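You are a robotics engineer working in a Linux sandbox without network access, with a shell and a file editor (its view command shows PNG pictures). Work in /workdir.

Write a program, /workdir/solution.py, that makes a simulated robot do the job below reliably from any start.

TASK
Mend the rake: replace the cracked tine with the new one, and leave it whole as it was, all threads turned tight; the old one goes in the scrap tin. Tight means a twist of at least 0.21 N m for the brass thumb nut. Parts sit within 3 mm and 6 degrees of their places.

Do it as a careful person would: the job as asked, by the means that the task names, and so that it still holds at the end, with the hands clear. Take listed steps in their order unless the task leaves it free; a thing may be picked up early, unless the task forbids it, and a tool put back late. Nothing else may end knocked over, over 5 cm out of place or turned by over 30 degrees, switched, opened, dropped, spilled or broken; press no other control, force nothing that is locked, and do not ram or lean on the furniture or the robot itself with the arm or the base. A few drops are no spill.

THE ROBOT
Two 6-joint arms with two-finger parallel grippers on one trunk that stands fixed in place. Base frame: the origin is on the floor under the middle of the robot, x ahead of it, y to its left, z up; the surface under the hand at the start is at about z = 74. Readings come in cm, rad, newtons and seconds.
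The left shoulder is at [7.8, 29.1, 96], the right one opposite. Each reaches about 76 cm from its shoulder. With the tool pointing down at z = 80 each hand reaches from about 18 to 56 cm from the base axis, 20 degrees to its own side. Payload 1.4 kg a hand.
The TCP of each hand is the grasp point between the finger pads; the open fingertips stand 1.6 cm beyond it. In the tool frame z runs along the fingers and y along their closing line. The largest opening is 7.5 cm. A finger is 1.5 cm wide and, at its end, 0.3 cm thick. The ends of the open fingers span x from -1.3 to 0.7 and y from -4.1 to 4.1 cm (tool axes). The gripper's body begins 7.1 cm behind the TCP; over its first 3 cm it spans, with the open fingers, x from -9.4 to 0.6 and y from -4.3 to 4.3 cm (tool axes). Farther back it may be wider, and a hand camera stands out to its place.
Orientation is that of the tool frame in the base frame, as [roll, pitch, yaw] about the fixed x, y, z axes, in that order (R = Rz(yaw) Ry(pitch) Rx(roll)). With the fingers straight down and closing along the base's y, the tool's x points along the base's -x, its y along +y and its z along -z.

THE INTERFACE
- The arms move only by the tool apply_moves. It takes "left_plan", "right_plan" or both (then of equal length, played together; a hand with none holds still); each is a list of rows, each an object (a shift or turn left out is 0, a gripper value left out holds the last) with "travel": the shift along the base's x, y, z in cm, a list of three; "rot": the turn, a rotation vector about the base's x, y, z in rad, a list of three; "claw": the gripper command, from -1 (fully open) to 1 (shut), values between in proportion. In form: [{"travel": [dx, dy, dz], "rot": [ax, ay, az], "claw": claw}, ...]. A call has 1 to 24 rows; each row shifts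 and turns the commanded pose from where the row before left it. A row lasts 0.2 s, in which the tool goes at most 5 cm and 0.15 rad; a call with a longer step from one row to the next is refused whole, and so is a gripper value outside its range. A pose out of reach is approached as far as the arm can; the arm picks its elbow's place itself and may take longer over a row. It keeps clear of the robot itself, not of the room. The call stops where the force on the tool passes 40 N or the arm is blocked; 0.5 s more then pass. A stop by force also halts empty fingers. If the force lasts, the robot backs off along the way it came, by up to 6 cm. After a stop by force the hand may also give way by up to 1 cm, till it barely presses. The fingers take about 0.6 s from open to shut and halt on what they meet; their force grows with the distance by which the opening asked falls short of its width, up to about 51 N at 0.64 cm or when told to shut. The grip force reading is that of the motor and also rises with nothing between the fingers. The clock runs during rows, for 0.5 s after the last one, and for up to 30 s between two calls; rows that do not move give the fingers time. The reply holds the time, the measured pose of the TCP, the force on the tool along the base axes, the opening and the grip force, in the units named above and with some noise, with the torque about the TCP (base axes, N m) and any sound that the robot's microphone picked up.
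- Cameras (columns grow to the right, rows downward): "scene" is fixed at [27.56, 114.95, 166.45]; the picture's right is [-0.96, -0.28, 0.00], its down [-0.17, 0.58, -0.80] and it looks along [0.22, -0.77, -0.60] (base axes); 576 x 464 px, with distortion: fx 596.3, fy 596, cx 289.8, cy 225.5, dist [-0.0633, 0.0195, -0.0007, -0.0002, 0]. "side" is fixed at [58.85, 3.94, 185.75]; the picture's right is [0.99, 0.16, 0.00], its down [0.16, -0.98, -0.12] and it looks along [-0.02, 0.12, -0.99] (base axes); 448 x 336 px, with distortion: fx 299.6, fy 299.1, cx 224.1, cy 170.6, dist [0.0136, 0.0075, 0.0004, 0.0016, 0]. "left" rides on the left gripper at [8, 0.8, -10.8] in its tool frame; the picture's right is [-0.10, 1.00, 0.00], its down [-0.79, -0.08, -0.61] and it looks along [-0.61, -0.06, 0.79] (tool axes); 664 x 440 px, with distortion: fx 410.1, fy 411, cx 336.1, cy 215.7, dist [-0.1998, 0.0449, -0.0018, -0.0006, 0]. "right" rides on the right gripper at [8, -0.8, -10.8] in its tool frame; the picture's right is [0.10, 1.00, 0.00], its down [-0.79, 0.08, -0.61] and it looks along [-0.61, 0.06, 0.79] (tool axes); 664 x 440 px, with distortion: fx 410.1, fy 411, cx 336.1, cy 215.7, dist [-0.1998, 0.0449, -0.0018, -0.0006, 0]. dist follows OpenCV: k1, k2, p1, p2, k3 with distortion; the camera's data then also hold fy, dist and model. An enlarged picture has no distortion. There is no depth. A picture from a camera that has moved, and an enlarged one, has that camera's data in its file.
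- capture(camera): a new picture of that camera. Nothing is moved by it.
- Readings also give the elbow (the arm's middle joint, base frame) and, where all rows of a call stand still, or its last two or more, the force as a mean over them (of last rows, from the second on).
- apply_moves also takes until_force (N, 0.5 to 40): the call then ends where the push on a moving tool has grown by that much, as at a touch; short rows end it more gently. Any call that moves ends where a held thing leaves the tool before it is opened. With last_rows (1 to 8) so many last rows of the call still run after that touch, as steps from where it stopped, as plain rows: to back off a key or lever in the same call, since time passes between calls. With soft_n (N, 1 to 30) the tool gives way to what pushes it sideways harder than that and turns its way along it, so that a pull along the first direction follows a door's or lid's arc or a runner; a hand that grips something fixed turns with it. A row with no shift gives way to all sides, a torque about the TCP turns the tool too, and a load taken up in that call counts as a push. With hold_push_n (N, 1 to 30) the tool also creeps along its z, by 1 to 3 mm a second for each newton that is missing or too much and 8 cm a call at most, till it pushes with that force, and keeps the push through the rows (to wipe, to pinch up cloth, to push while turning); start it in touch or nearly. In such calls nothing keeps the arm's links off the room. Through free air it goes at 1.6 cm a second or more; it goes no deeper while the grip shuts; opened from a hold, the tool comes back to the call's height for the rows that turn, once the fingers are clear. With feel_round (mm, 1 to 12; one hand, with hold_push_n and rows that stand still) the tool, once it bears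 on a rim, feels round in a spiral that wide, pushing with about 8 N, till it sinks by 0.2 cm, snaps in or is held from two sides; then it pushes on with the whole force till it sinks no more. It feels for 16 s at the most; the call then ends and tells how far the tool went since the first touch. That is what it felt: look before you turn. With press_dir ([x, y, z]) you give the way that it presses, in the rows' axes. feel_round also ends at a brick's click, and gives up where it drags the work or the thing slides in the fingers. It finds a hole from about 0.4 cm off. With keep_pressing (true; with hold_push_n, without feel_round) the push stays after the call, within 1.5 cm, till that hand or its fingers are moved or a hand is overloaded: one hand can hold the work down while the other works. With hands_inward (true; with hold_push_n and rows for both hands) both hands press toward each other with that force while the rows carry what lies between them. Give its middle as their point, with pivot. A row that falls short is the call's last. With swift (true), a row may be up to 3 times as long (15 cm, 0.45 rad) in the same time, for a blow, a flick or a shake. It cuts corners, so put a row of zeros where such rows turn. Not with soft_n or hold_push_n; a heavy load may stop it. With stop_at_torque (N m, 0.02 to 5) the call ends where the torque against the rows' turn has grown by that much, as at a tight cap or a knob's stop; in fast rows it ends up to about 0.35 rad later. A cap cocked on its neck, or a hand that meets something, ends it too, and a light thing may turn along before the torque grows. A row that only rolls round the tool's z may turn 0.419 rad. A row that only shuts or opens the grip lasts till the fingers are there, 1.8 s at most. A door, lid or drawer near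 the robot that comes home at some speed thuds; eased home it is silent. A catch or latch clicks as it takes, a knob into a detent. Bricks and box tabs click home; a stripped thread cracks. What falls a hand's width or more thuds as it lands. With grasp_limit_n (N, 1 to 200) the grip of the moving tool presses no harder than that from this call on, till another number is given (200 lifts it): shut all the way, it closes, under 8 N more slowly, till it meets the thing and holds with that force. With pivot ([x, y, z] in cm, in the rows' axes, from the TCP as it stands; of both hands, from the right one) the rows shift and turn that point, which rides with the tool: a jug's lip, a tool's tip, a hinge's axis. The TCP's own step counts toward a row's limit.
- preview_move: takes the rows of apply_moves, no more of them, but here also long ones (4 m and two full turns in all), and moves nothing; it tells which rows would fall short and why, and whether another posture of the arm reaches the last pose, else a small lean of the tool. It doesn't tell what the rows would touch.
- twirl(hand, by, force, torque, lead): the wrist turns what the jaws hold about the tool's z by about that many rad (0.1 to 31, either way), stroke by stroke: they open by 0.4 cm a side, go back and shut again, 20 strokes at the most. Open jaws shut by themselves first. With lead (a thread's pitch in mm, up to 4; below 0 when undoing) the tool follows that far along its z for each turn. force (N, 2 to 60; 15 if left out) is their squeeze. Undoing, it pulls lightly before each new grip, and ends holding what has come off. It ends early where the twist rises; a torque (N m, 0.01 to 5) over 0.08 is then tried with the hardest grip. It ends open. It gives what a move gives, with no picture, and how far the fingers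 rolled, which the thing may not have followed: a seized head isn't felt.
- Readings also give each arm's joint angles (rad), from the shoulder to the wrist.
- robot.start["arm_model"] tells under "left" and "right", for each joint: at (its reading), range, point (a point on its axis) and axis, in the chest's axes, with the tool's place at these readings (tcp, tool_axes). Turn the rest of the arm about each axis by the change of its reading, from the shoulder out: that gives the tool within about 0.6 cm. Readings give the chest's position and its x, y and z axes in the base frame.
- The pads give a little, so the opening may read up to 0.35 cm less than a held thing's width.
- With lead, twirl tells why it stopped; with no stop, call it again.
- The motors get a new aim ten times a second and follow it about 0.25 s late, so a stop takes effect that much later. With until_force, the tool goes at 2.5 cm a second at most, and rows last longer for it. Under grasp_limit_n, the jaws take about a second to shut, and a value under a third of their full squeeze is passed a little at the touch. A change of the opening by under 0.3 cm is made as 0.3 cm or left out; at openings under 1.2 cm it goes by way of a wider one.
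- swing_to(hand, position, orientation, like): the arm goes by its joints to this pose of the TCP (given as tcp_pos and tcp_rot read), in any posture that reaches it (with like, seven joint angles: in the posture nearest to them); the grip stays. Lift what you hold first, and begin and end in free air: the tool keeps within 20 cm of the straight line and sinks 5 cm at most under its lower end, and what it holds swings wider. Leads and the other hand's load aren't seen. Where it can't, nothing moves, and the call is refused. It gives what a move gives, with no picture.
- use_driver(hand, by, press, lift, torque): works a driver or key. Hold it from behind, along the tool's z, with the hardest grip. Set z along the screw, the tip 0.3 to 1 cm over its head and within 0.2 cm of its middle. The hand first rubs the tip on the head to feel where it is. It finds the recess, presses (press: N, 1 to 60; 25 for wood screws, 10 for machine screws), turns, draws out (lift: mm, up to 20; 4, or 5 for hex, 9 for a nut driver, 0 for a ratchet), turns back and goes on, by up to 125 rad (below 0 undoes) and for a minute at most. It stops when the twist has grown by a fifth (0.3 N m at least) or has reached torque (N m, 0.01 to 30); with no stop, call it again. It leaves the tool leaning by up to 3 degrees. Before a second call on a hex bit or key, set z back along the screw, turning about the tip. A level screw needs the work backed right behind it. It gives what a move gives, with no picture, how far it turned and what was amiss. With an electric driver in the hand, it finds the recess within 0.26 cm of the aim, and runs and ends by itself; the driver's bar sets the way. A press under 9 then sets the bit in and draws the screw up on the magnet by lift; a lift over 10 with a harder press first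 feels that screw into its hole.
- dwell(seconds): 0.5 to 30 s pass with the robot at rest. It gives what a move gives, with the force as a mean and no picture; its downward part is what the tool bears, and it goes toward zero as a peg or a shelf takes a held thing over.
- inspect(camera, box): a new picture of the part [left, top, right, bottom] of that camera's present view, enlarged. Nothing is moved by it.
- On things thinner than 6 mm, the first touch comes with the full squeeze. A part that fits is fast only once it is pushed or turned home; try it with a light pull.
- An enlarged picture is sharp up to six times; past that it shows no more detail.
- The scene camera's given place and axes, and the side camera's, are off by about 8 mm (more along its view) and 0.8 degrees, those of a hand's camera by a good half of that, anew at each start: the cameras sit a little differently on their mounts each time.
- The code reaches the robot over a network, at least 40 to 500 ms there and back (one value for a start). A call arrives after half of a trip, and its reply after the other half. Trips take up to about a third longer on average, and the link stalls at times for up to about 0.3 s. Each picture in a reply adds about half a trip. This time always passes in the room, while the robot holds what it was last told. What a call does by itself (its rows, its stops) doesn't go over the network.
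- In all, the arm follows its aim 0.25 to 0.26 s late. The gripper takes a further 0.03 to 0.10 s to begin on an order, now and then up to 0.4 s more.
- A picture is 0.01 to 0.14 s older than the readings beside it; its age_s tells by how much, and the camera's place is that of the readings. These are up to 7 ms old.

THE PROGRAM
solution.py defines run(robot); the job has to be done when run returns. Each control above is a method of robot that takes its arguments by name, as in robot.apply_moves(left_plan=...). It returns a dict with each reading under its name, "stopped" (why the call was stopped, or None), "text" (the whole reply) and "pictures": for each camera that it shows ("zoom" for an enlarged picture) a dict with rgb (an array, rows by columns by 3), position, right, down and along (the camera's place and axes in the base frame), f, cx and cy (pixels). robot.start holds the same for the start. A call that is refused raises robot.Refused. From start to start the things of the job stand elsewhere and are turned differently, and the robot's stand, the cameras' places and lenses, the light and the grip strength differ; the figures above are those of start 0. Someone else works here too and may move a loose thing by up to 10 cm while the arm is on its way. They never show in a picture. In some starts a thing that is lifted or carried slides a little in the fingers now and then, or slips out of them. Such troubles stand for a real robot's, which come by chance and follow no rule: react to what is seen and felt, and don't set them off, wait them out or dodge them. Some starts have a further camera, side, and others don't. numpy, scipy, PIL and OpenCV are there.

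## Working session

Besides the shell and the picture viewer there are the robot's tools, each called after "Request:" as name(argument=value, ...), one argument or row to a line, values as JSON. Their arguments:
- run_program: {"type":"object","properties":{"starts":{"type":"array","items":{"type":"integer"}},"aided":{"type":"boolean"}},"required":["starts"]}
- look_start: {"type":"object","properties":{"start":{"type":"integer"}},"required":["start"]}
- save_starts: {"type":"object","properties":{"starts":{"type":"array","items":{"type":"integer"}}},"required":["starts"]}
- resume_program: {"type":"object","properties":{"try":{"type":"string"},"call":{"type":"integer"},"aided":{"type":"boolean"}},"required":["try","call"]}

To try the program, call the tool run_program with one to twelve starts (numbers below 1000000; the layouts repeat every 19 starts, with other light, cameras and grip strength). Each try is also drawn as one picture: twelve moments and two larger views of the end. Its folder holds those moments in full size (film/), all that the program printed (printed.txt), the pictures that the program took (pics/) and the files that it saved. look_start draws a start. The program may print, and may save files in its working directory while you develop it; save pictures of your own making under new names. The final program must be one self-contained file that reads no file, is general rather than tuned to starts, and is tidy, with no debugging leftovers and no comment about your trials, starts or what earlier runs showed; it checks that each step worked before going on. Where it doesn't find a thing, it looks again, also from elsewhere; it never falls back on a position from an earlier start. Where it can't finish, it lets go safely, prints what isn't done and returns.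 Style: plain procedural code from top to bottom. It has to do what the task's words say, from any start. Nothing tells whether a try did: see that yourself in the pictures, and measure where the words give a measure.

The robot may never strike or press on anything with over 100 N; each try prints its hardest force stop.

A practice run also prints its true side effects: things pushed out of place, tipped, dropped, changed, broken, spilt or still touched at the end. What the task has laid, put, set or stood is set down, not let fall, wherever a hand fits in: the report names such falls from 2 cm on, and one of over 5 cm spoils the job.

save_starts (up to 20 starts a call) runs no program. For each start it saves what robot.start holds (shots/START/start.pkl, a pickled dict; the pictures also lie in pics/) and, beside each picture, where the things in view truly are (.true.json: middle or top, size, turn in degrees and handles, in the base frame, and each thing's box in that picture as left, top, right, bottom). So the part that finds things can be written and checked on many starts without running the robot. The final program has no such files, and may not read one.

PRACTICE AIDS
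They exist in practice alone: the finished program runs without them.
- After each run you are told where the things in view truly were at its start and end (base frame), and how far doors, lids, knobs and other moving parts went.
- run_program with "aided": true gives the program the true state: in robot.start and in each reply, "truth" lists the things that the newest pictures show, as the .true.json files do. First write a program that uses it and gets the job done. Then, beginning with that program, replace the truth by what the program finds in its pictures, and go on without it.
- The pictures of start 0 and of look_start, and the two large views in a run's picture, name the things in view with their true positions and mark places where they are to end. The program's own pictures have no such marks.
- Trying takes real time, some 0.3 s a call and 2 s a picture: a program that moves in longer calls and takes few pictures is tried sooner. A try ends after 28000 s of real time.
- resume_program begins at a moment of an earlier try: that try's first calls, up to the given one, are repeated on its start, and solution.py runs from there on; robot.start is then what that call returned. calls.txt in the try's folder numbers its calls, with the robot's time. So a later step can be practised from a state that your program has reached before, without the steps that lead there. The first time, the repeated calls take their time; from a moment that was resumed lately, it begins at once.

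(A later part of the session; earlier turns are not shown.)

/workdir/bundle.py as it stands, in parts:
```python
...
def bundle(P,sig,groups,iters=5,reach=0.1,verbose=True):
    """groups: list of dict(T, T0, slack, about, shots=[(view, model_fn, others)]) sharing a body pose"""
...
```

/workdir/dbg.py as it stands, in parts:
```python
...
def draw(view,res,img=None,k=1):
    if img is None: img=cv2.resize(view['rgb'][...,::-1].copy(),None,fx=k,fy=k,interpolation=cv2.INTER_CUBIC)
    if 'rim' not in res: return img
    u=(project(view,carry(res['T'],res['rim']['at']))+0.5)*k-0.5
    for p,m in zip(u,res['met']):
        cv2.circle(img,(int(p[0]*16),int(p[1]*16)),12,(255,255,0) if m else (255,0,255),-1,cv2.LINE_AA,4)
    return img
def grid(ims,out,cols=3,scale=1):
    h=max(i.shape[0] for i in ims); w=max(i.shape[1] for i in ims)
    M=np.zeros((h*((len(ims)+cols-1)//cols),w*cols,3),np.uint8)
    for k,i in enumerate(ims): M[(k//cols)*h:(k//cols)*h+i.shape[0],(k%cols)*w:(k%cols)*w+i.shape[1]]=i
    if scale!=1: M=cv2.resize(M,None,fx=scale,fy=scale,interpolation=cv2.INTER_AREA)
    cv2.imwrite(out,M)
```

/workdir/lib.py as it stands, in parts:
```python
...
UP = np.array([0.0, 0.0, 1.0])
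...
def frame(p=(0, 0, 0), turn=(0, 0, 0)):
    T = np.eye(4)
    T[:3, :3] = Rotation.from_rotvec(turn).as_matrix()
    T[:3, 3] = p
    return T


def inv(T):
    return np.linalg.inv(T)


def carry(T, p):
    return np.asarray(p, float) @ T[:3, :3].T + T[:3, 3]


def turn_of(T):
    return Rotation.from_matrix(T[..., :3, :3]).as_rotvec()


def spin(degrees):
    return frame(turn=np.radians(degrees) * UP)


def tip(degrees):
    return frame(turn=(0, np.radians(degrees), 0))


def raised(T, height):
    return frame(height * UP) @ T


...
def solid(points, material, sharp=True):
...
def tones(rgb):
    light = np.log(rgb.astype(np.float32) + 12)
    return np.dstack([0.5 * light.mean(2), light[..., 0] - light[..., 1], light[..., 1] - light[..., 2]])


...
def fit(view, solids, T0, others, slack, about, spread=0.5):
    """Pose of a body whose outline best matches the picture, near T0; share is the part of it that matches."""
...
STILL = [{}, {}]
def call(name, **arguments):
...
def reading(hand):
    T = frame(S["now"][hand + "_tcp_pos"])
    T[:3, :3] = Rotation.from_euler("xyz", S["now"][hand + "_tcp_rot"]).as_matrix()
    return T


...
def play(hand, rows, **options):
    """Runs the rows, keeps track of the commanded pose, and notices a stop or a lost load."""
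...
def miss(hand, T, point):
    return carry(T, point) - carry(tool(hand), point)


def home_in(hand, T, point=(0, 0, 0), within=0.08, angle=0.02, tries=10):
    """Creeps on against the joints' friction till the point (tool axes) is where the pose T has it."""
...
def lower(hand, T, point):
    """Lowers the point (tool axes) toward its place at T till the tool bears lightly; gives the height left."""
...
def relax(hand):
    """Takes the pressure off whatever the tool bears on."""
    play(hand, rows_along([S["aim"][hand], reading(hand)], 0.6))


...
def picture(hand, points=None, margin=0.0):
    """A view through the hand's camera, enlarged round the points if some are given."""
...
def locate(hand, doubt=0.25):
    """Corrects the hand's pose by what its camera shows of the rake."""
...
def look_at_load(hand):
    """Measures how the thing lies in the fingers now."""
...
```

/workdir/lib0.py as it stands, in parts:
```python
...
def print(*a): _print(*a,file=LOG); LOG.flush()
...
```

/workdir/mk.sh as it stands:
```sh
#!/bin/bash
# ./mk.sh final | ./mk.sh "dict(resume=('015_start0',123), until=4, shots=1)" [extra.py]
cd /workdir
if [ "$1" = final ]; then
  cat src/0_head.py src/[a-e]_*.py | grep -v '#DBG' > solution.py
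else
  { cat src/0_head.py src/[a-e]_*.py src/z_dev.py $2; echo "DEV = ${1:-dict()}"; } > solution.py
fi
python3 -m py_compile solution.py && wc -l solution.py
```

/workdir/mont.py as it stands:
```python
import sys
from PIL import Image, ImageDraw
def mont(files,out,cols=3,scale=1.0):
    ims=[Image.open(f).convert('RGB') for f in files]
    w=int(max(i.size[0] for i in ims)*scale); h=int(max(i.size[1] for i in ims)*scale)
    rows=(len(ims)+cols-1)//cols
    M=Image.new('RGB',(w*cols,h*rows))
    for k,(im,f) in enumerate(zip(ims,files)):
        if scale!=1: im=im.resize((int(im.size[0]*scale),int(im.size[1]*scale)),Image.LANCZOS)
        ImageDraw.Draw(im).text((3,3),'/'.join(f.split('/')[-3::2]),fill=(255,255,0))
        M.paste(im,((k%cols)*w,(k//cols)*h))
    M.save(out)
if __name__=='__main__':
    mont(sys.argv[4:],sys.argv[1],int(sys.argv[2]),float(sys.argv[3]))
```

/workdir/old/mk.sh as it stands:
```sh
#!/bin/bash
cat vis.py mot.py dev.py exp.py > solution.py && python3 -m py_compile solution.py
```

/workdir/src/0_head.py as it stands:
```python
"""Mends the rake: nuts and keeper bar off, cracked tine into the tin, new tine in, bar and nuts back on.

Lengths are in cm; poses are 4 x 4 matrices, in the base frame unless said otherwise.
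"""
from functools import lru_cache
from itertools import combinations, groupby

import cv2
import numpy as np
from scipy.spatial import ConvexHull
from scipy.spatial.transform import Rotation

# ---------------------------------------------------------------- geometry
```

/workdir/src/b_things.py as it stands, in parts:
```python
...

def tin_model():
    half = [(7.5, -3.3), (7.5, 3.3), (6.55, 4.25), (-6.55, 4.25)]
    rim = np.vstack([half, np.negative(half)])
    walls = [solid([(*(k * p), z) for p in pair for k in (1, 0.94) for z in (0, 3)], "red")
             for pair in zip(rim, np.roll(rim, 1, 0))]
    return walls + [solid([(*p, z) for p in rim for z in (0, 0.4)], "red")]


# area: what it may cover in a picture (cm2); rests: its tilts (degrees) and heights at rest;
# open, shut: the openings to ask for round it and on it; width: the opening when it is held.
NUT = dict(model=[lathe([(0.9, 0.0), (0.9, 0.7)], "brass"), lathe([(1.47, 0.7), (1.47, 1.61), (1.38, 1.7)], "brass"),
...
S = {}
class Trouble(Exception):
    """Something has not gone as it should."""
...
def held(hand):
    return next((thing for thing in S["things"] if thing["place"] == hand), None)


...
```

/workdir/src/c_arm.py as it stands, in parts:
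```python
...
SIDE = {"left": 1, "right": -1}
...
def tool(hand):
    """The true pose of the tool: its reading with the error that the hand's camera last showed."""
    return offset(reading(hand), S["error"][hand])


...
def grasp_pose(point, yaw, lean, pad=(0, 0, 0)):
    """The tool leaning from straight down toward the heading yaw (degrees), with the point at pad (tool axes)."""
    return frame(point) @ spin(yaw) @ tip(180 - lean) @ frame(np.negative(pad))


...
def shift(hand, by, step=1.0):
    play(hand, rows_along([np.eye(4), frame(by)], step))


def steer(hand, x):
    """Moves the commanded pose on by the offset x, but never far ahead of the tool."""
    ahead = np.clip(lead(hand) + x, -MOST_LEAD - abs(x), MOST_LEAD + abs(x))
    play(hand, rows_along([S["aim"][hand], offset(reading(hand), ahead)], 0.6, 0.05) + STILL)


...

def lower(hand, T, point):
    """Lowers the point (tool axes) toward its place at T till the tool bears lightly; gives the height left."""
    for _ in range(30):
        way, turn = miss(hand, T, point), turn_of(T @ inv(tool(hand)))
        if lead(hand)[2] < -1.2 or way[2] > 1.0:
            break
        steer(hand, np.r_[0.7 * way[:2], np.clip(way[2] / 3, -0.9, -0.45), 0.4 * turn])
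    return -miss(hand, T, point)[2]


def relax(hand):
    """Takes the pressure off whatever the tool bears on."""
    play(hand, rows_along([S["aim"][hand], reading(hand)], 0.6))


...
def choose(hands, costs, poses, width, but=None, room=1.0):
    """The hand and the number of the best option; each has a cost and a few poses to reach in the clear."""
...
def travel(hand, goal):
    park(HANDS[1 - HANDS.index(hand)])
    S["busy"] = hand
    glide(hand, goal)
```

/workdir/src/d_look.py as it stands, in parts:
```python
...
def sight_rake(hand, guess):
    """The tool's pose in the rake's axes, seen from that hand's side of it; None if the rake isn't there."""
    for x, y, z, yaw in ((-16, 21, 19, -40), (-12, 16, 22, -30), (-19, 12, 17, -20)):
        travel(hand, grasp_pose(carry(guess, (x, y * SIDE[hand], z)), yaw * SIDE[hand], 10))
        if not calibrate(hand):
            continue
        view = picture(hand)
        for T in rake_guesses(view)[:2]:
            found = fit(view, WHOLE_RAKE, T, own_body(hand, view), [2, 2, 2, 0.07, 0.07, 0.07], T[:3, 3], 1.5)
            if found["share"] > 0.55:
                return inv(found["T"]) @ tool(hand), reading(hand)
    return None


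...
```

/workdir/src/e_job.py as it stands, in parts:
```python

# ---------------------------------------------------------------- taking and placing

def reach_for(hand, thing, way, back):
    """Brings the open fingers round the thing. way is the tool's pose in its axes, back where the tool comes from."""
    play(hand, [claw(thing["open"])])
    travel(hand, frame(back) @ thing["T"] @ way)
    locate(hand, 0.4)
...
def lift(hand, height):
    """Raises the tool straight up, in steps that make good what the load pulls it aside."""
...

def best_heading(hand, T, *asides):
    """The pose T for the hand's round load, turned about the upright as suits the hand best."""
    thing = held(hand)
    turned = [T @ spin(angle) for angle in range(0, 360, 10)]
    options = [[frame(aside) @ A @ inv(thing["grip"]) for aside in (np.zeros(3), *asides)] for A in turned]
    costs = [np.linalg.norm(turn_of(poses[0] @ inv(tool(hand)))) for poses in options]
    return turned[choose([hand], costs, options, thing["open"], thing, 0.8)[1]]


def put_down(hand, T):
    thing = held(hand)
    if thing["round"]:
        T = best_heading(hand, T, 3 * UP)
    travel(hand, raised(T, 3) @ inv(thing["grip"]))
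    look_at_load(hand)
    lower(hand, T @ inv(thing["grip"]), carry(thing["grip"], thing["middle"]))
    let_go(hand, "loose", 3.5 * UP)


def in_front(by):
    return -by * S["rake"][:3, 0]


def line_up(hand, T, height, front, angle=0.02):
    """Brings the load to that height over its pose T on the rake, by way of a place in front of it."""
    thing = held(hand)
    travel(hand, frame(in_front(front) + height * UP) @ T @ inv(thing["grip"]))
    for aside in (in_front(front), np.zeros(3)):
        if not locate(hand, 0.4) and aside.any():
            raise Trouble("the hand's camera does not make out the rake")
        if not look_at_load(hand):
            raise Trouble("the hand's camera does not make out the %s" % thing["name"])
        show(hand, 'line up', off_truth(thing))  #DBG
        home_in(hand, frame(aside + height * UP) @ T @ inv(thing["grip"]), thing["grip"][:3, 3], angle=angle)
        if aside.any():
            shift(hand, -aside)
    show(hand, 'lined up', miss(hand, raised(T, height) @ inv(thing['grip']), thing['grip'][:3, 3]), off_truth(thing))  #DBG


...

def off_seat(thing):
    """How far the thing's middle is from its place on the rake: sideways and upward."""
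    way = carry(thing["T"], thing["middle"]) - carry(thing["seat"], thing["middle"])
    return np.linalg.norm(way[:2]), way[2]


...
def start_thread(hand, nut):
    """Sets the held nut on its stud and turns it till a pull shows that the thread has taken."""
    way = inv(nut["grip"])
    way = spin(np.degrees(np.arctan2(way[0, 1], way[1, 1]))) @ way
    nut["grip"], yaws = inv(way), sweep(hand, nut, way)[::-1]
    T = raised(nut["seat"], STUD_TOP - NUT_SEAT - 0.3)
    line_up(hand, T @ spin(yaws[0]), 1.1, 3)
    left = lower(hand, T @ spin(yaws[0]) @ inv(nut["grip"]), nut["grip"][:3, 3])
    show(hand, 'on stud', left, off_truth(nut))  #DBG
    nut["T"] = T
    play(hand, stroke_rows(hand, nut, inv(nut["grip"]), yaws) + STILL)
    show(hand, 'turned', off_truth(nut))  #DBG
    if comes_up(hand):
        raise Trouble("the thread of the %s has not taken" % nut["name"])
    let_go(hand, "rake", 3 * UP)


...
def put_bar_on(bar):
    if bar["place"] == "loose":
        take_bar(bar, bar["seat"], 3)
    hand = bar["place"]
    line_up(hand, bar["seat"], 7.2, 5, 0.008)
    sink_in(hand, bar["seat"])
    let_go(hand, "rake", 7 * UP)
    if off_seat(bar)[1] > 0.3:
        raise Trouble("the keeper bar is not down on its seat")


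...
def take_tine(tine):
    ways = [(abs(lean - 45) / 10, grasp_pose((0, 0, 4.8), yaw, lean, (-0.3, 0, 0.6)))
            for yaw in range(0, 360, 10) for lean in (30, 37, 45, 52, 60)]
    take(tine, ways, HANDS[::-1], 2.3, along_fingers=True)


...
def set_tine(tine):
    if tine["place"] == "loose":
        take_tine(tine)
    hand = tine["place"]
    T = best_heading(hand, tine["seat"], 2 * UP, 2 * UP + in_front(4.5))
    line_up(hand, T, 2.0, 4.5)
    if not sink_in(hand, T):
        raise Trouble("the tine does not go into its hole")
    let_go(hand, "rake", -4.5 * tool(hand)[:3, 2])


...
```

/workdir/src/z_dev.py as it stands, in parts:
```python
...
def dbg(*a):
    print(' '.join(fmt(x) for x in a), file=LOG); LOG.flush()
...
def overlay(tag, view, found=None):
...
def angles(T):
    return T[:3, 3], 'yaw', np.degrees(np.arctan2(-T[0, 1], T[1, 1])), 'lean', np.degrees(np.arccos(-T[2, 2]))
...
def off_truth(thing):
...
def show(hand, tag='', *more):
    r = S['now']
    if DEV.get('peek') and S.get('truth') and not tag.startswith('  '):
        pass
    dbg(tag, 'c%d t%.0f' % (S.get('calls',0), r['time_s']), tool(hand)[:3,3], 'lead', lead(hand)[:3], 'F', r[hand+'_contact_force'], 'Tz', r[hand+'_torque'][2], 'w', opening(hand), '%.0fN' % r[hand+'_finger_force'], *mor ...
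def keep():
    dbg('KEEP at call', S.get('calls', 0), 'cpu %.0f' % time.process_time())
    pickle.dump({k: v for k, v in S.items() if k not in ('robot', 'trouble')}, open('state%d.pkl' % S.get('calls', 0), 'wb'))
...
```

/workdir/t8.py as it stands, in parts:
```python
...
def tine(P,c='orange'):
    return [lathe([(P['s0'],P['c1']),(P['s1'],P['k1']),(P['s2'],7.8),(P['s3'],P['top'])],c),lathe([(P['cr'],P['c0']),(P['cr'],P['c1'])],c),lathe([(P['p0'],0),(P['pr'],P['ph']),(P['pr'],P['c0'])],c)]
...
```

View /workdir/v/a.jpg

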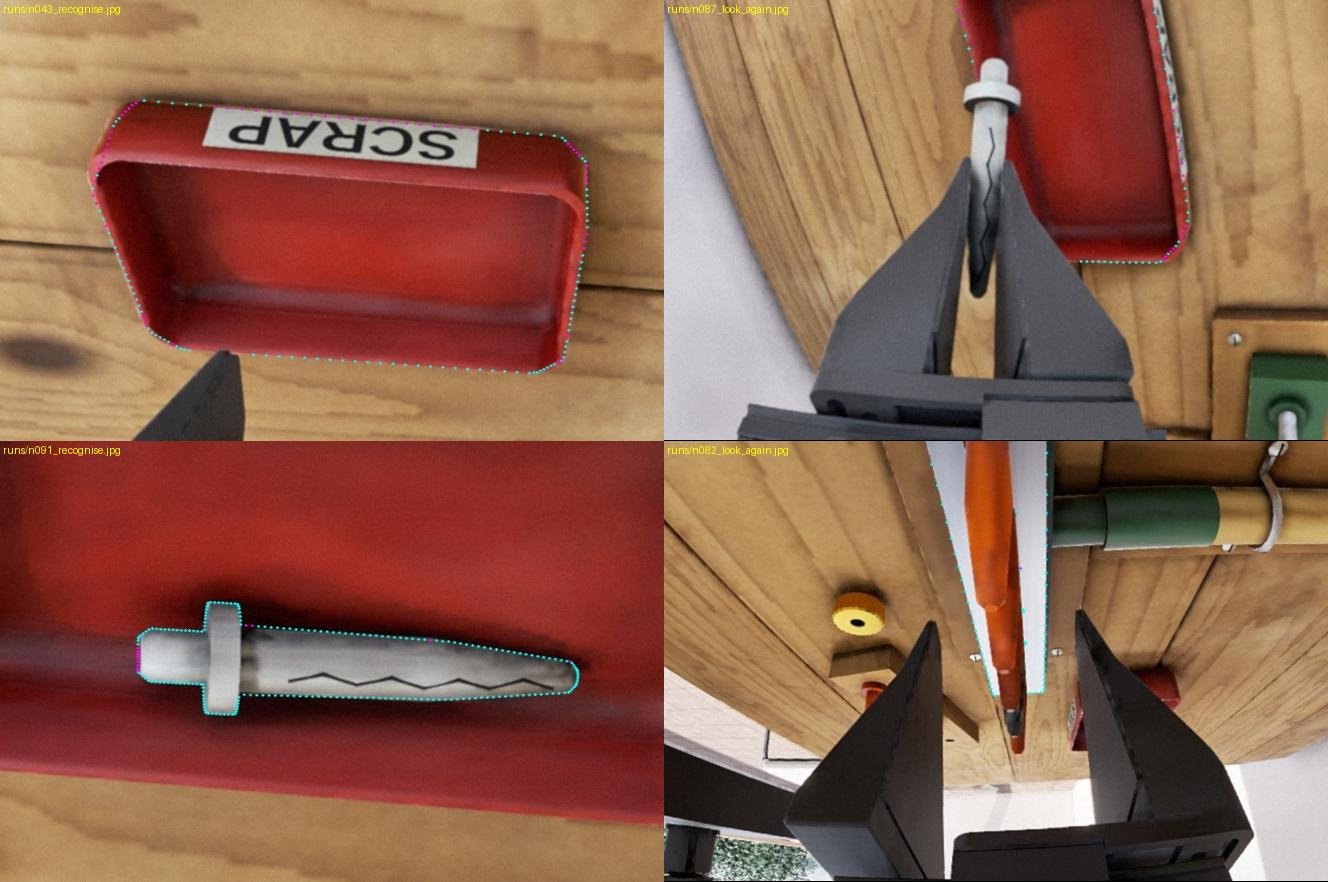

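```bash
cd /workdir && ./mk.sh final && cp solution.py lib.py && cat > t9.py <<'E'
from bundle import *
def tin(P):
    a=np.radians([0,30,60,90])
    q=np.c_[P['a']-P['r']+P['r']*np.cos(a),P['b']-P['r']+P['r']*np.sin(a)]
    rim=np.vstack([q,q[::-1]*[-1,1],-q,q[::-1]*[1,-1]])
    pts=[(*p,P['h']) for p in rim]+[(*(p-P['t']*np.sign(p)),0.0) for p in rim]
    return [solid(pts,'red')]
G=[]
import glob
for f in ['runs/016_start1/s043.pkl','runs/016_start1/s087.pkl']:
    s=pickle.load(open(f,'rb')); v=s['view']; v['tones']=tones(v['rgb'])
    T=frame((58.5,-21,74))@spin(np.degrees(np.arctan2(s['T'][1,0],s['T'][0,0])))
    G.append(dict(T=T,T0=T,slack=[.4,.4,.15,.005,.005,.05],about=T[:3,3],shots=[(v,tin,s['args'][0])]))
P=bundle(dict(a=7.5,b=4.25,r=1.0,h=3.0,t=0.2),dict(a=.1,b=.1,r=.5,h=.05,t=.5),G,8,0.3)
ims=[]
for g in G:
    v=g['shots'][0][0]; r=fit(v,tin(P),g['T'],g['shots'][0][2],[.4,.4,.15,.005,.005,.05],g['T'][:3,3],0.3); print(g['x'],r['share']); ims.append(draw(v,r))
grid(ims,'v/a.jpg',2)
E
python3 t9.py
```

```text
1335 solution.py
0 med miss cm 0.1877
1 med miss cm 0.0761
2 med miss cm 0.0508
3 med miss cm 0.046
4 med miss cm 0.046
5 med miss cm 0.035
6 med miss cm 0.0309
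7 med miss cm 0.0293
{'a': (7.479, 0.043), 'b': (4.12, 0.047), 'r': (0.835, 0.108), 'h': (2.975, 0.047), 't': (0.216, 0.059)}
[0.255 0.081 0.009 0.    0.001 0.01 ] 0.6863615760863656
[ 0.129 -0.056 -0.082  0.     0.    -0.015] 0.40586606281548165
```

View /workdir/v/a.jpg

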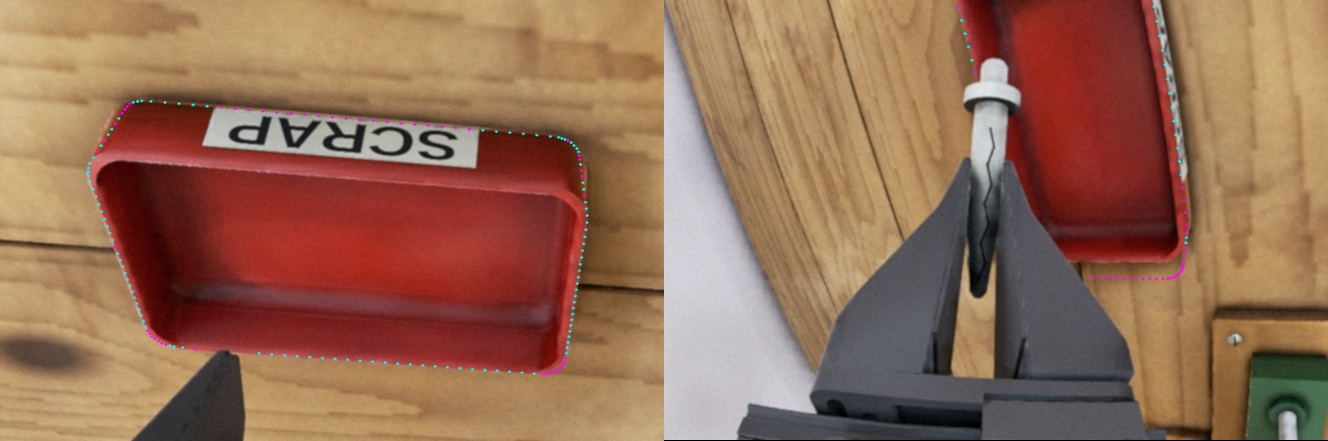

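```bash
cd /workdir && python3 - <<'E'
p='src/b_things.py'; s=open(p).read()
a=s.index("def tin_model():"); b=s.index("# area: what it may cover")
s=s[:a]+'''def tin_model():
    half = [(7.45, -3.2), (7.45, 3.2), (7.1, 3.85), (6.45, 4.2), (-6.45, 4.2), (-7.1, 3.85)]
    rim = np.vstack([half, np.negative(half)])
    section = [(0, 3.0), (0.25, 3.0), (0.3, 0.0), (0.55, 0.0)]
    walls = [solid([(*(p - inset * np.sign(p)), z) for p in pair for inset, z in section], "red")
             for pair in zip(rim, np.roll(rim, 1, 0))]
    return walls + [solid([(*(p - 0.3 * np.sign(p)), z) for p in rim for z in (0, 0.4)], "red")]


'''+s[b:]
open(p,'w').write(s)
E
cat > exp.py <<'E'

def peek(hand, tag):
    thing = held(hand)
    v = picture(hand, carry(thing['seat'], [(-2,-2,0),(2,2,5)]), 0.5); overlay(tag, v)
    show(hand, tag, 'miss', miss(hand, S['goal'], thing['grip'][:3,3]), off_truth(thing))

def set_tine(tine):
    take_tine(tine)
    hand = tine["place"]
    turned = [tine['seat'] @ spin(a) for a in range(0, 360, 5)]
    T = min(turned, key=lambda T: abs(angles(T @ inv(tine['grip']))[2]))
    line_up(hand, T, 2.0, 4.5)
    S['goal'] = goal = T @ inv(tine['grip']); foot = tine['grip'][:3, 3]
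    keep()
    for off in [(0,0), (0.3,0), (-0.3,0), (0,0.3), (-0.25,-0.25)]:
        dbg('--- offset', off)
        home_in(hand, frame((*off, 1.6)) @ goal, foot)
        peek(hand, 'over')
        left = lower(hand, frame((*off, 0)) @ goal, foot)
        peek(hand, 'lowered')
        if left > 0.4:
            relax(hand)
            peek(hand, 'relaxed')
            r = call('apply_moves', **{hand + '_plan': [{}] * 4}, hold_push_n=8, feel_round=5, press_dir=[0, 0, -1])
            S['aim'][hand] = reading(hand)
            peek(hand, 'felt')
            play(hand, STILL)
            peek(hand, 'still')
        lift(hand, 2.0 - (-miss(hand, goal, foot)[2]))
        locate(hand); look_at_load(hand)
        S['goal'] = goal = T @ inv(tine['grip']); foot = tine['grip'][:3, 3]
E
sed -i 's/if not look_at_load(hand):/if not look_at_load(hand) and aside.any():/' src/e_job.py
./mk.sh "dict(resume=('016_start1',421), until=6, shots=1)" exp.py
```

```text
1480 solution.py
```

Request:
resume_program(
  try="016_start1",
  call=421,
  aided=true,
)

```text
start 1: the program ran to its end; ended at 1097 s after 131 calls; force stops 0; side effects: none; picture: runs/018_start1/film.png
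truly, at the start (base frame, cm): tine middle [49.5, 10.6, 79.8], turned -90.0 degrees; tine middle [49.5, 7.8, 79.8], turned -90.0 degrees; tine middle [49.5, 5.0, 79.8], turned -90.0 degrees; tine middle [38.9, -9.7, 78.8], turned -79.0 degrees; tine middle [49.5, -0.6, 79.8], turned -90.0 degrees; keeper bar middle [49.5, 5.0, 77.9], turned -90.0 degrees; brass thumb nut middle [49.5, 15.0, 79.1], turned -90.0 degrees; brass thumb nut middle [49.5, -5.0, 79.1], turned -90.0 degrees; cracked tine middle [49.5, 2.2, 79.8], turned -90.0 degrees; rake scrap top [58.5, -21.0, 74.4], turned -90.0 degrees; tine block middle [40.3, -17.1, 75.0], turned -79.0 degrees; scrap tin middle [58.5, -21.0, 75.5], turned -90.0 degrees; bar rest middle [48.5, 35.0, 74.7], turned -90.0 degrees
truly, at the end (base frame, cm): tine middle [49.5, 10.6, 79.8], turned -88.0 degrees; tine middle [49.5, 7.8, 79.8], turned -89.0 degrees; tine middle [49.5, 5.0, 79.8], turned -89.0 degrees; tine middle [48.2, 1.3, 81.0], turned -108.0 degrees; tine middle [49.5, -0.6, 79.8], turned -90.0 degrees; keeper bar middle [35.1, 15.1, 74.4], turned -90.0 degrees; brass thumb nut middle [40.8, 14.8, 74.8], turned 5.0 degrees; brass thumb nut middle [40.8, -1.8, 74.8], turned -19.0 degrees; cracked tine middle [61.3, -20.3, 75.1], turned -170.0 degrees; rake scrap top [58.6, -21.1, 74.4], turned -90.0 degrees; bar rest middle [48.5, 35.0, 74.7], turned -90.0 degrees; tine block middle [40.2, -17.1, 75.0], turned -79.0 degrees; scrap tin middle [58.6, -21.1, 75.5], turned -90.0 degrees
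Not done (the new tine is not where it was): set the new tine in; put the keeper bar back; screw the left nut tight; screw the right nut tight.
```

```bash
cd /workdir && cut -c1-260 runs/018_start1/log.txt | sed -n 1,90p
```

```text
===== set the new tine in
KEEP at call 421 cpu 0
take new tine right ([38.43 -10.09 79.78] yaw 28.69 lean 45.09)
      [1 locate] share 0.85 n 173 x [0.02 -0.02 -0.10] [-0.22 0.15 0.17]
      [2 look_again] share 0.82 n 99 x [-0.02 0.01 0.02] [0.21 0.26 -0.13]
reached c436 t908 [38.36 -10.16 79.71] lead [-0.03 -0.01 -0.07] F (0.10 0.80 1.60) Tz 0.01 w 2.37 0N new tine [0.06 0.08 0.09] {true [38.9, -9.7, 78.8] yaw -79.0 tilt 0 err [-0.05 -0.02 -0.01] tilt 0 age 10}
  lift c438 t910 [38.19 -10.20 80.35] lead [0.14 0.03 0.29] F (-0.40 -0.60 -1.90) Tz 0.02 w 0.97 51N [0.00 0.00 2.30] [0.00 0.00 0.00] {true [38.9, -9.7, 78.8] yaw -79.0 tilt 0 err [-0.22 -0.12 0.62] tilt 0 age 12}
  lift c439 t912 [38.30 -10.10 81.36] lead [0.16 0.02 0.28] F (0.50 -0.60 -1.60) Tz -0.01 w 0.97 51N [0.16 0.11 1.66] [0.25 -0.32 0.10] {true [38.9, -9.7, 78.8] yaw -79.0 tilt 0 err [-0.11 -0.02 1.63] tilt 0 age 13}
  lift c440 t913 [38.31 -10.14 82.10] lead [0.19 0.07 0.34] F (0.30 -0.10 -1.40) Tz 0.01 w 0.97 51N [0.05 0.01 0.65] [0.20 -0.22 -0.02] {true [38.9, -9.7, 78.8] yaw -79.0 tilt 0 err [-0.10 -0.06 2.37] tilt 0 age 14}
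      [3 locate] share 0.96 n 356 x [-0.07 0.06 0.05] [0.29 -0.39 -0.16]
      [4 look_at_load] share 0.93 n 67 x [-0.05 -0.01 0.08] [-0.39 -0.69 0.03]
line up c443 t918 [44.43 2.08 83.10] lead [0.00 0.04 -0.09] F (-1.00 -1.90 -0.40) Tz 0.04 w 0.97 50N {true [45.1, 2.1, 82.2] yaw -106.0 tilt 1 err [-0.08 -0.01 0.06] tilt 1 age 0}
      [5 locate] share 0.96 n 412 x [0.21 -0.28 0.05] [-0.06 -0.03 -0.19]
      [6 look_at_load] share 0.89 n 64 x [0.14 0.03 -0.06] [0.03 -0.29 -0.03]
line up c448 t922 [48.66 2.66 82.60] lead [0.09 -0.01 -0.09] F (-5.80 -5.20 0.80) Tz -0.07 w 0.97 51N {true [49.3, 2.6, 81.7] yaw -107.0 tilt 0 err [0.09 0.08 -0.01] tilt 1 age 0}
lined up c457 t933 [48.76 2.21 82.65] lead [-0.03 -0.13 -0.33] F (-0.20 0.70 0.70) Tz -0.02 w 0.97 51N [-0.05 -0.06 0.06] {true [49.3, 2.6, 81.7] yaw -107.0 tilt 0 err [0.19 -0.37 0.04] tilt 1 age 9}
KEEP at call 457 cpu 2
--- offset (0 0)
over c459 t934 [48.69 2.12 82.27] lead [-0.01 -0.10 -0.29] F (0.00 0.20 1.50) Tz -0.04 w 0.97 51N miss [0.01 0.04 -1.56] {true [49.3, 2.1, 81.4] yaw -107.0 tilt 0 err [0.12 0.04 -0.04] tilt 1 age 0}
lowered c466 t942 [48.90 2.28 80.64] lead [-0.40 -0.38 -1.43] F (-1.20 -0.30 5.20) Tz 0.00 w 0.97 51N miss [-0.17 -0.14 0.07] {true [49.6, 2.2, 79.8] yaw -107.0 tilt 0 err [0.03 0.11 -0.07] tilt 1 age 0}
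  lift c467 t943 [48.90 2.27 80.70] lead [-0.40 -0.37 -0.49] F (0.70 0.40 0.40) Tz -0.04 w 0.97 51N [0.00 0.00 2.07] [0.00 -0.00 0.00] {true [49.6, 2.2, 79.8] yaw -107.0 tilt 0 err [0.03 0.10 -0.01] tilt 1 age 1}
  lift c468 t944 [48.81 2.20 80.97] lead [-0.31 -0.29 0.24] F (1.00 1.20 -2.30) Tz 0.01 w 0.97 51N [0.00 0.01 2.01] [0.00 -0.00 0.00] {true [49.6, 2.2, 79.8] yaw -107.0 tilt 0 err [-0.07 0.02 0.25] tilt 0 age 2}
  lift c469 t946 [48.66 2.00 81.92] lead [-0.09 -0.03 0.29] F (0.60 0.10 -0.80) Tz 0.01 w 0.97 51N [0.09 0.08 1.74] [0.34 -0.53 -0.02] {true [49.6, 2.2, 79.8] yaw -107.0 tilt 0 err [-0.23 -0.18 1.19] tilt 1 age 3}
  lift c470 t947 [48.57 2.02 82.49] lead [0.19 0.17 0.66] F (-0.30 0.20 -1.10) Tz -0.01 w 0.97 52N [0.24 0.28 0.79] [0.61 -1.22 0.06] {true [49.6, 2.2, 79.8] yaw -107.0 tilt 0 err [-0.32 -0.16 1.76] tilt 1 age 4}
      [9 locate] share 0.97 n 411 x [-0.11 0.15 0.05] [0.01 -0.08 0.12]
      [10 look_at_load] share 0.95 n 69 x [-0.06 -0.00 0.02] [-0.12 0.68 -0.00]
--- offset (0.30 0)
over c482 t959 [49.12 2.19 82.34] lead [0.11 0.10 0.37] F (-0.50 -0.60 -0.70) Tz -0.01 w 0.97 51N miss [-0.32 -0.04 -1.66] {true [49.8, 2.2, 81.5] yaw -107.0 tilt 0 err [0.00 0.01 -0.04] tilt 0 age 0}
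lowered c488 t965 [49.43 2.38 81.72] lead [-0.68 -0.60 -1.47] F (-0.50 0.40 3.40) Tz 0.03 w 0.97 51N miss [-0.74 -0.26 -1.05] {true [50.1, 2.4, 81.0] yaw -107.0 tilt 2 err [0.03 0.00 -0.15] tilt 2 age 0}
relaxed c490 t966 [49.52 2.19 81.89] lead [-0.09 0.19 -0.17] F (2.50 2.10 -1.00) Tz -0.05 w 0.97 51N miss [-0.83 -0.05 -1.22] {true [50.1, 2.3, 81.1] yaw -107.0 tilt 2 err [0.12 -0.09 -0.08] tilt 2 age 0}
   call 491 apply_moves None (the right tool went since the first touch: [0.16, 0.25, -0.15])
felt c492 t984 [49.88 3.07 81.31] lead [0.00 0.00 0.00] F (-4.20 -3.20 11.30) Tz -0.10 w 0.97 51N miss [-2.02 -1.21 -0.88] {true [50.9, 2.9, 81.0] yaw -109.0 tilt 13 err [-0.17 0.21 -0.41] tilt 12 age 0}
still c494 t985 [49.89 3.08 81.31] lead [-0.01 -0.01 0.00] F (-4.30 -2.90 11.40) Tz -0.11 w 0.97 50N miss [-2.03 -1.22 -0.88] {true [50.9, 2.9, 81.0] yaw -109.0 tilt 13 err [-0.16 0.21 -0.41] tilt 12 age 0}
  lift c495 t987 [49.89 3.16 81.38] lead [-0.01 -0.09 0.93] F (-0.70 -1.60 8.00) Tz -0.06 w 0.97 51N [0.00 0.00 1.12] [-0.00 -0.00 0.00] {true [50.9, 2.9, 81.0] yaw -109.0 tilt 13 err [-0.16 0.30 -0.35] tilt 12 age 1}
  lift c496 t988 [49.91 3.14 81.47] lead [-0.03 -0.13 1.84] F (0.80 0.40 4.20) Tz -0.03 w 0.97 51N [0.00 -0.08 1.05] [-0.04 -0.17 -0.11] {true [50.9, 2.9, 81.0] yaw -109.0 tilt 13 err [-0.15 0.29 -0.27] tilt 12 age 2}
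  lift c497 t990 [49.55 3.07 81.54] lead [0.31 -0.11 2.53] F (2.60 1.00 2.60) Tz 0.00 w 0.97 51N [-0.02 -0.06 0.96] [-0.58 -0.95 -0.65] {true [50.9, 2.9, 81.0] yaw -109.0 tilt 13 err [-0.52 0.23 -0.21] tilt 11 age 3}
  lift c498 t991 [49.50 3.03 81.52] lead [0.63 -0.06 2.62] F (0.50 -1.00 3.10) Tz 0.00 w 0.97 51N [0.34 0.01 0.89] [-0.47 -1.81 -0.82] {true [50.9, 2.9, 81.0] yaw -109.0 tilt 13 err [-0.58 0.18 -0.24] tilt 10 age 4}
  lift c499 t992 [49.50 3.01 81.51] lead [0.81 0.00 2.61] F (-0.50 -1.10 4.60) Tz -0.03 w 0.97 51N [0.39 0.05 0.91] [-0.25 -2.32 -0.56] {true [50.9, 2.9, 81.0] yaw -109.0 tilt 13 err [-0.58 0.16 -0.25] tilt 10 age 5}
  lift c500 t993 [49.51 3.04 81.53] lead [0.80 0.03 2.58] F (1.30 -0.60 3.60) Tz 0.04 w 0.97 51N [0.39 0.07 0.92] [-0.14 -2.46 -0.54] {true [50.9, 2.9, 81.0] yaw -109.0 tilt 13 err [-0.58 0.18 -0.24] tilt 10 age 6}
  lift c501 t994 [49.53 3.05 81.53] lead [0.78 0.05 2.60] F (2.00 0.60 4.00) Tz -0.01 w 0.97 52N [0.38 0.04 0.90] [0.13 -2.81 -0.46] {true [50.9, 2.9, 81.0] yaw -109.0 tilt 13 err [-0.56 0.19 -0.24] tilt 9 age 7}
TROUBLE the new tine does not come up
KEEP at call 501 cpu 3
take new tine right ([38.42 -10.08 79.80] yaw 28.56 lean 44.95)
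      [16 locate] share 0.72 n 17 x [-0.03 0.06 -0.22] [-0.16 0.81 -0.13]
      [17 locate] share 0.70 n 17 x [0.02 0.10 -0.28] [-0.07 0.78 -0.12]
      [18 look_again] share 0.16 n 6 x [0.60 0.07 0.53] [-0.21 -0.03 0.08]
TROUBLE the new tine is not where it was
KEEP at call 507 cpu 3
      [19 locate] share 0.79 n 6 x [0.02 -0.09 -0.14] [-1.10 0.64 -0.53]
      [20 locate] share 0.81 n 7 x [0.04 -0.03 -0.17] [-0.86 1.11 -0.71]
      [21 locate] share 0.87 n 243 x [0.06 0.09 -0.19] [0.36 -1.06 -0.21]
      [22 recognise] share 0.18 n 3 x [-0.44 0.47 -0.10] [-0.02 -0.16 -2.97]
      [23 recognise] share 0.04 n 0 x [-0.05 0.15 -0.02] [-0.02 -0.03 -0.86]
      [24 recognise] share 0.06 n 0 x [0.00 -0.02 0.00] [-0.00 -0.04 -0.63]
      [25 locate] share 0.85 n 227 x [-0.14 -0.10 0.05] [-0.20 0.14 -0.24]
      [26 recognise] share 0.85 n 42 x [-0.24 -0.07 0.76] [2.34 2.39 -1.26]
      [27 recognise] share 0.49 n 4 x [-0.48 0.05 -0.09] [0.05 0.11 -0.83]
      [28 recognise] share 0.00 n 0 x [0.00 0.00 0.00] [0.00 0.00 0.00]
      [29 recognise] share 0.31 n 6 x [-0.35 -1.14 0.03] [-0.04 0.08 10.44]
take new tine right ([49.27 0.14 80.52] yaw 98.79 lean 47.73)
      [30 locate] share 0.85 n 99 x [-0.30 -0.04 -0.15] [-0.63 1.45 0.45]
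      [31 look_again] share 0.00 n 0 x [0.00 0.00 0.00] [0.00 0.00 0.00]
TROUBLE the new tine is not where it was
KEEP at call 534 cpu 6
      [32 locate] share 0.89 n 252 x [-0.11 0.03 0.04] [0.08 0.36 0.21]
      [33 recognise] share 0.95 n 107 x [-1.81 -0.07 2.35] [0.03 -0.48 4.79]
      [34 recognise] share 0.49 n 24 x [1.24 -0.32 0.29] [0.03 -0.53 0.81]
      [35 recognise] share 0.37 n 12 x [-1.30 -0.26 -0.15] [-0.03 -0.39 6.92]
      [36 recognise] share 0.41 n 20 x [1.25 0.08 0.31] [-0.02 -0.38 6.94]
take new tine right ([47.64 1.69 82.14] yaw -35.20 lean 45.36)
      [37 locate] share 0.96 n 208 x [0.17 0.04 0.05] [0.25 -0.79 -0.52]
      [38 look_again] share 0.00 n 0 x [0.00 0.00 0.00] [0.00 0.00 0.00]
TROUBLE the new tine is not where it was
KEEP at call 549 cpu 7
```

```bash
cd /workdir
ls runs/016_start1/pics | grep png | head -24 | tr '\n' ' '; python3 mont.py v/a.jpg 3 0.7 $(ls runs/016_start1/pics/*.png | grep -v zoom | head -12)
```

```text
000_left.png 000_right.png 000_scene.png 000_side.png 001_right.png 008_zoom.png 009_left.png 011_zoom.png 012_left.png 015_zoom.png 016_left.png 020_zoom.png 021_right.png 022_scene.png 026_zoom.png 027_left.png 029_zoom.png 030_left.png 033_zoom.png 034_left.png 038_zoom.png 039_right.png 040_side.png 043_right.png 
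```

View /workdir/v/a.jpg

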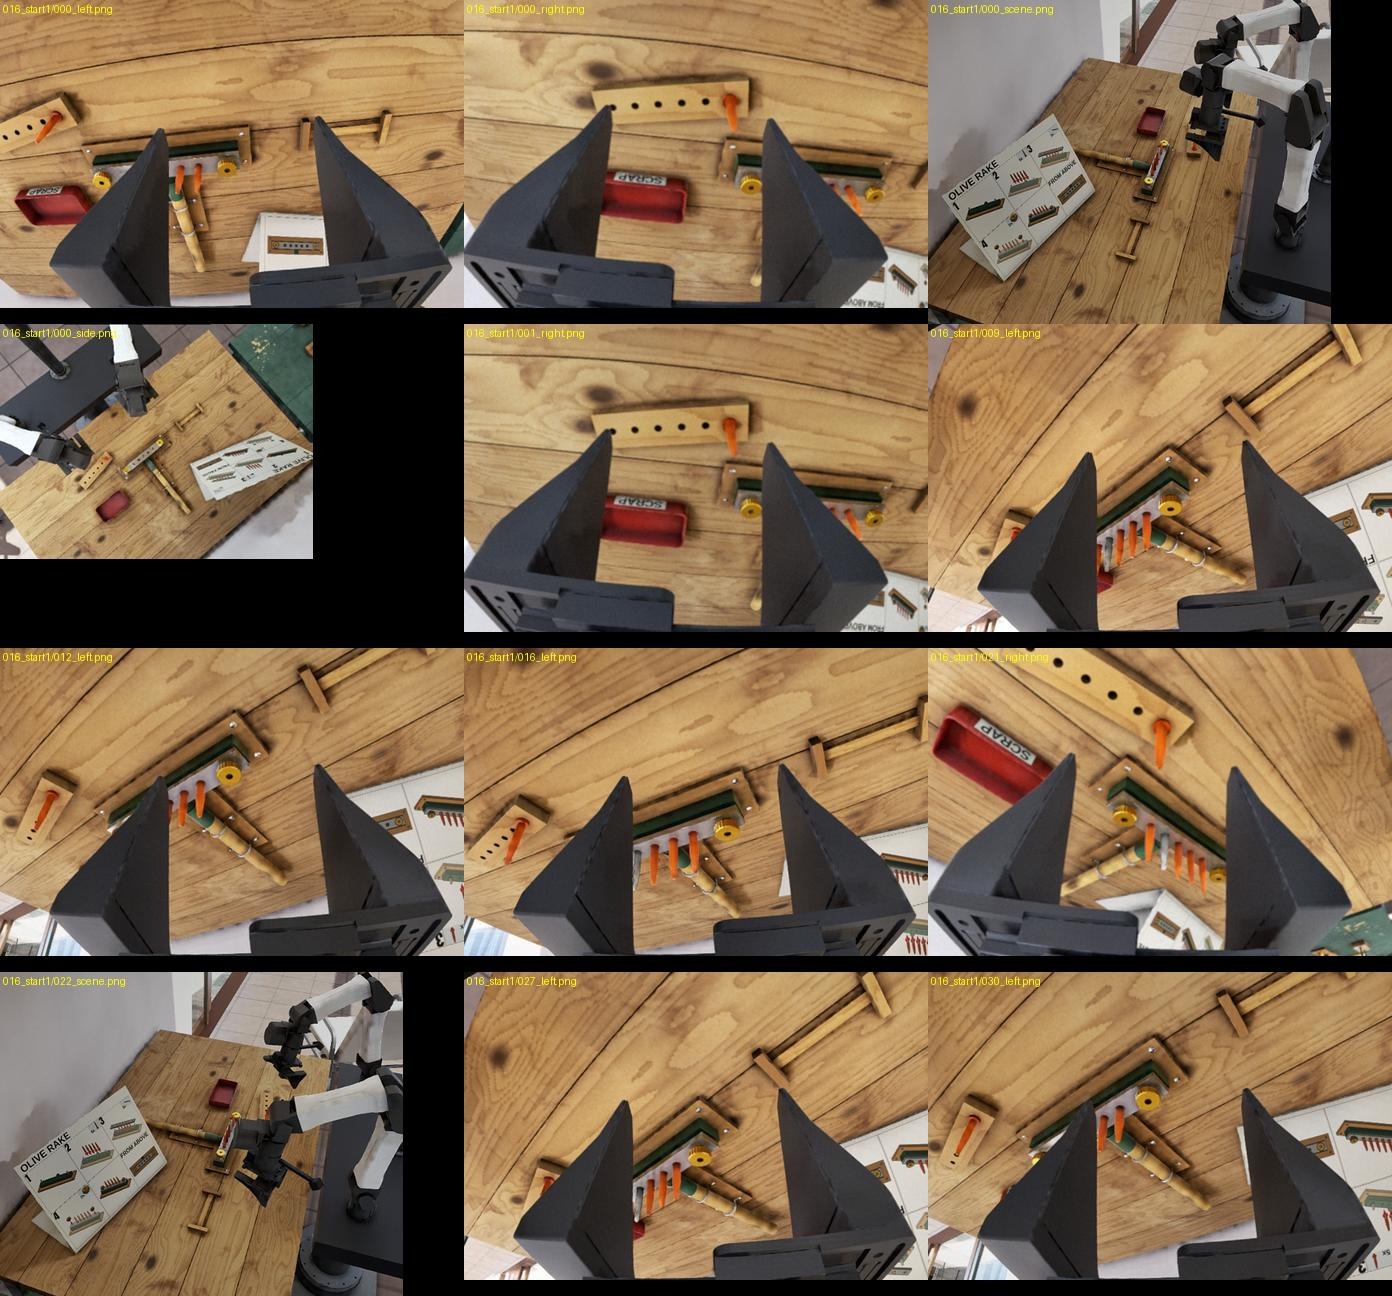

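```bash
cd /workdir && python3 - <<'E'
def sub(p, a, b, new):
    s=open(p).read(); i=s.index(a); j=s.index(b,i) if b else len(s)
    open(p,'w').write(s[:i]+new+s[j:])
def rep(p,a,b):
    s=open(p).read(); assert a in s, a
    open(p,'w').write(s.replace(a,b))
rep('src/d_look.py','''    for x, y, z, yaw in ((-16, 21, 19, -40), (-12, 16, 22, -30), (-19, 12, 17, -20)):
        travel(hand, grasp_pose(carry(guess, (x, y * SIDE[hand], z)), yaw * SIDE[hand], 10))''','''    for yaw, lean, ahead in ((50, 30, 4), (35, 25, 2), (60, 35, 6)):
        travel(hand, guess @ grasp_pose(4 * UP, -yaw * SIDE[hand], lean, (-ahead, 0, 24)))''')
sub('src/c_arm.py','def lower(','def relax(','''def lower(hand, T, point, push=0.6, fine=False):
    """Lowers the point (tool axes) toward its place at T till the tool lags by push; gives the height left."""
    lag = -0.8
    for _ in range(50):
        way, turn = miss(hand, T, point), turn_of(T @ inv(tool(hand)))
        if lag > push or way[2] > 1.0:
            break
        step = 0.25 if fine and lag < 0.2 and lag > -0.1 else np.clip(-way[2] / 3, 0.4, 0.9)
        steer(hand, np.r_[0.7 * way[:2] * (lag < 0.2), -step, 0.4 * turn])
        sunk = miss(hand, T, point)[2] - way[2]
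        lag = 0 if sunk > 0.6 * step else lag + step - sunk
        show(hand, '    lower', step, sunk, lag, miss(hand, T, point))  #DBG
    return -miss(hand, T, point)[2]


''')
sub('src/e_job.py','def best_heading(','def put_down(','''def best_heading(hand, T, like, room, *asides):
    """The pose T for the hand's round load, turned about the upright so that the tool stands most like that."""
    thing = held(hand)
    turned = [T @ spin(angle) for angle in range(0, 360, 10)]
    options = [[frame(aside) @ A @ inv(thing["grip"]) for aside in (np.zeros(3), *asides)] for A in turned]
    costs = [2 * np.linalg.norm(turn_of(poses[0] @ inv(like))) for poses in options]
    return turned[choose([hand], costs, options, thing["open"], thing, room)[1]]


''')
rep('src/e_job.py','best_heading(hand, T, 3 * UP)','best_heading(hand, T, tool(hand), 0.8, 3 * UP)')
rep('src/e_job.py','best_heading(hand, tine["seat"], 2 * UP,','best_heading(hand, tine["seat"], S["rake"] @ tip(135), 0.3, 2 * UP,')
sub('src/e_job.py','def line_up(','def off_seat(','''def hover(hand, T, angle):
    """Looks at the rake and at the load, and brings the load to the pose T; tells whether both were made out."""
    thing = held(hand)
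    seen = locate(hand, 0.4) is not None, look_at_load(hand)
    show(hand, 'hover', seen, off_truth(thing))  #DBG
    home_in(hand, T @ inv(thing["grip"]), thing["grip"][:3, 3], angle=angle)
    return all(seen)


def line_up(hand, T, front, angle=0.02):
    """Brings the load to the pose T over the rake, by way of a place in front of it."""
    before = frame(in_front(front)) @ T
    travel(hand, before @ inv(held(hand)["grip"]))
    if not hover(hand, before, angle):
        raise Trouble("the hand's camera does not make out the rake and the %s" % held(hand)["name"])
    shift(hand, -in_front(front))
    hover(hand, T, angle)


def sink_in(hand, T, enough, angle=0.02):
    """Lowers the load to within that much of its pose T; where it catches, lifts it and tries a little aside."""
    thing = held(hand)
    for n, aside in enumerate(ASIDES):
        aim = frame(S["rake"][:3, :3] @ (*aside, 0)) @ T
        if n:
            lift(hand, 0.9)
            hover(hand, raised(aim, left + 0.6), angle)
        left = lower(hand, aim @ inv(thing["grip"]), thing["grip"][:3, 3], fine=True)
        show(hand, 'sunk', aside, left, miss(hand, T @ inv(thing['grip']), thing['grip'][:3, 3]), off_truth(thing))  #DBG
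        if left < enough:
            return
    raise Trouble("the %s does not go into its place" % thing["name"])


''')
rep('src/e_job.py','''# ---------------------------------------------------------------- taking and placing
''','''# ---------------------------------------------------------------- taking and placing

ASIDES = [(0, 0), (0, 0), (-0.17, 0), (0, 0.17), (0, -0.17), (0.17, 0), (-0.25, 0.2), (-0.25, -0.2), (-0.35, 0),
          (0.2, 0.25), (0.2, -0.25)]

''')
rep('src/e_job.py','''    line_up(hand, T, 2.0, 4.5)
    if not sink_in(hand, T):
        raise Trouble("the tine does not go into its hole")
''','''    line_up(hand, raised(T, 1.9), 4.5)
    sink_in(hand, T, 0.5)
''')
rep('src/e_job.py','''    line_up(hand, bar["seat"], 7.2, 5, 0.008)
    sink_in(hand, bar["seat"])''','''    line_up(hand, raised(bar["seat"], 7.2), 5, 0.008)
    sink_in(hand, bar["seat"], 0.5, 0.008)''')
rep('src/e_job.py','''    line_up(hand, T @ spin(yaws[0]), 1.1, 3)
    left = lower(hand, T @ spin(yaws[0]) @ inv(nut["grip"]), nut["grip"][:3, 3])''','''    line_up(hand, raised(T, 1.0) @ spin(yaws[0]), 3)
    left = lower(hand, T @ spin(yaws[0]) @ inv(nut["grip"]), nut["grip"][:3, 3], fine=True)''')
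E
./mk.sh "dict(resume=('016_start1',421), until=7, shots=1)"
```

```text
1462 solution.py
```

Request:
resume_program(
  try="016_start1",
  call=421,
  aided=true,
)

```text
start 1: the program ran to its end; ended at 1059 s after 125 calls; force stops 0; side effects: none; picture: runs/019_start1/film.png
truly, at the start (base frame, cm): tine middle [49.5, 10.6, 79.8], turned -90.0 degrees; tine middle [49.5, 7.8, 79.8], turned -90.0 degrees; tine middle [49.5, 5.0, 79.8], turned -90.0 degrees; tine middle [38.9, -9.7, 78.8], turned -79.0 degrees; tine middle [49.5, -0.6, 79.8], turned -90.0 degrees; keeper bar middle [49.5, 5.0, 77.9], turned -90.0 degrees; brass thumb nut middle [49.5, 15.0, 79.1], turned -90.0 degrees; brass thumb nut middle [49.5, -5.0, 79.1], turned -90.0 degrees; cracked tine middle [49.5, 2.2, 79.8], turned -90.0 degrees; rake scrap top [58.5, -21.0, 74.4], turned -90.0 degrees; tine block middle [40.3, -17.1, 75.0], turned -79.0 degrees; scrap tin middle [58.5, -21.0, 75.5], turned -90.0 degrees; bar rest middle [48.5, 35.0, 74.7], turned -90.0 degrees
truly, at the end (base frame, cm): tine middle [49.5, 10.6, 79.8], turned -88.0 degrees; tine middle [49.5, 7.8, 79.8], turned -89.0 degrees; tine middle [49.5, 5.0, 79.8], turned -89.0 degrees; tine middle [49.5, 2.2, 79.8], turned -106.0 degrees; tine middle [49.5, -0.6, 79.8], turned -90.0 degrees; keeper bar middle [49.4, 4.9, 77.9], turned -90.0 degrees; brass thumb nut middle [40.8, 14.8, 74.8], turned 5.0 degrees; brass thumb nut middle [40.8, -1.6, 74.8], turned -20.0 degrees; cracked tine middle [61.3, -20.3, 75.1], turned -170.0 degrees; rake scrap top [58.6, -21.1, 74.4], turned -90.0 degrees; bar rest middle [48.5, 35.0, 74.7], turned -90.0 degrees; tine block middle [40.3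, -17.1, 75.0], turned -79.0 degrees; scrap tin middle [58.6, -21.1, 75.5], turned -90.0 degrees
```

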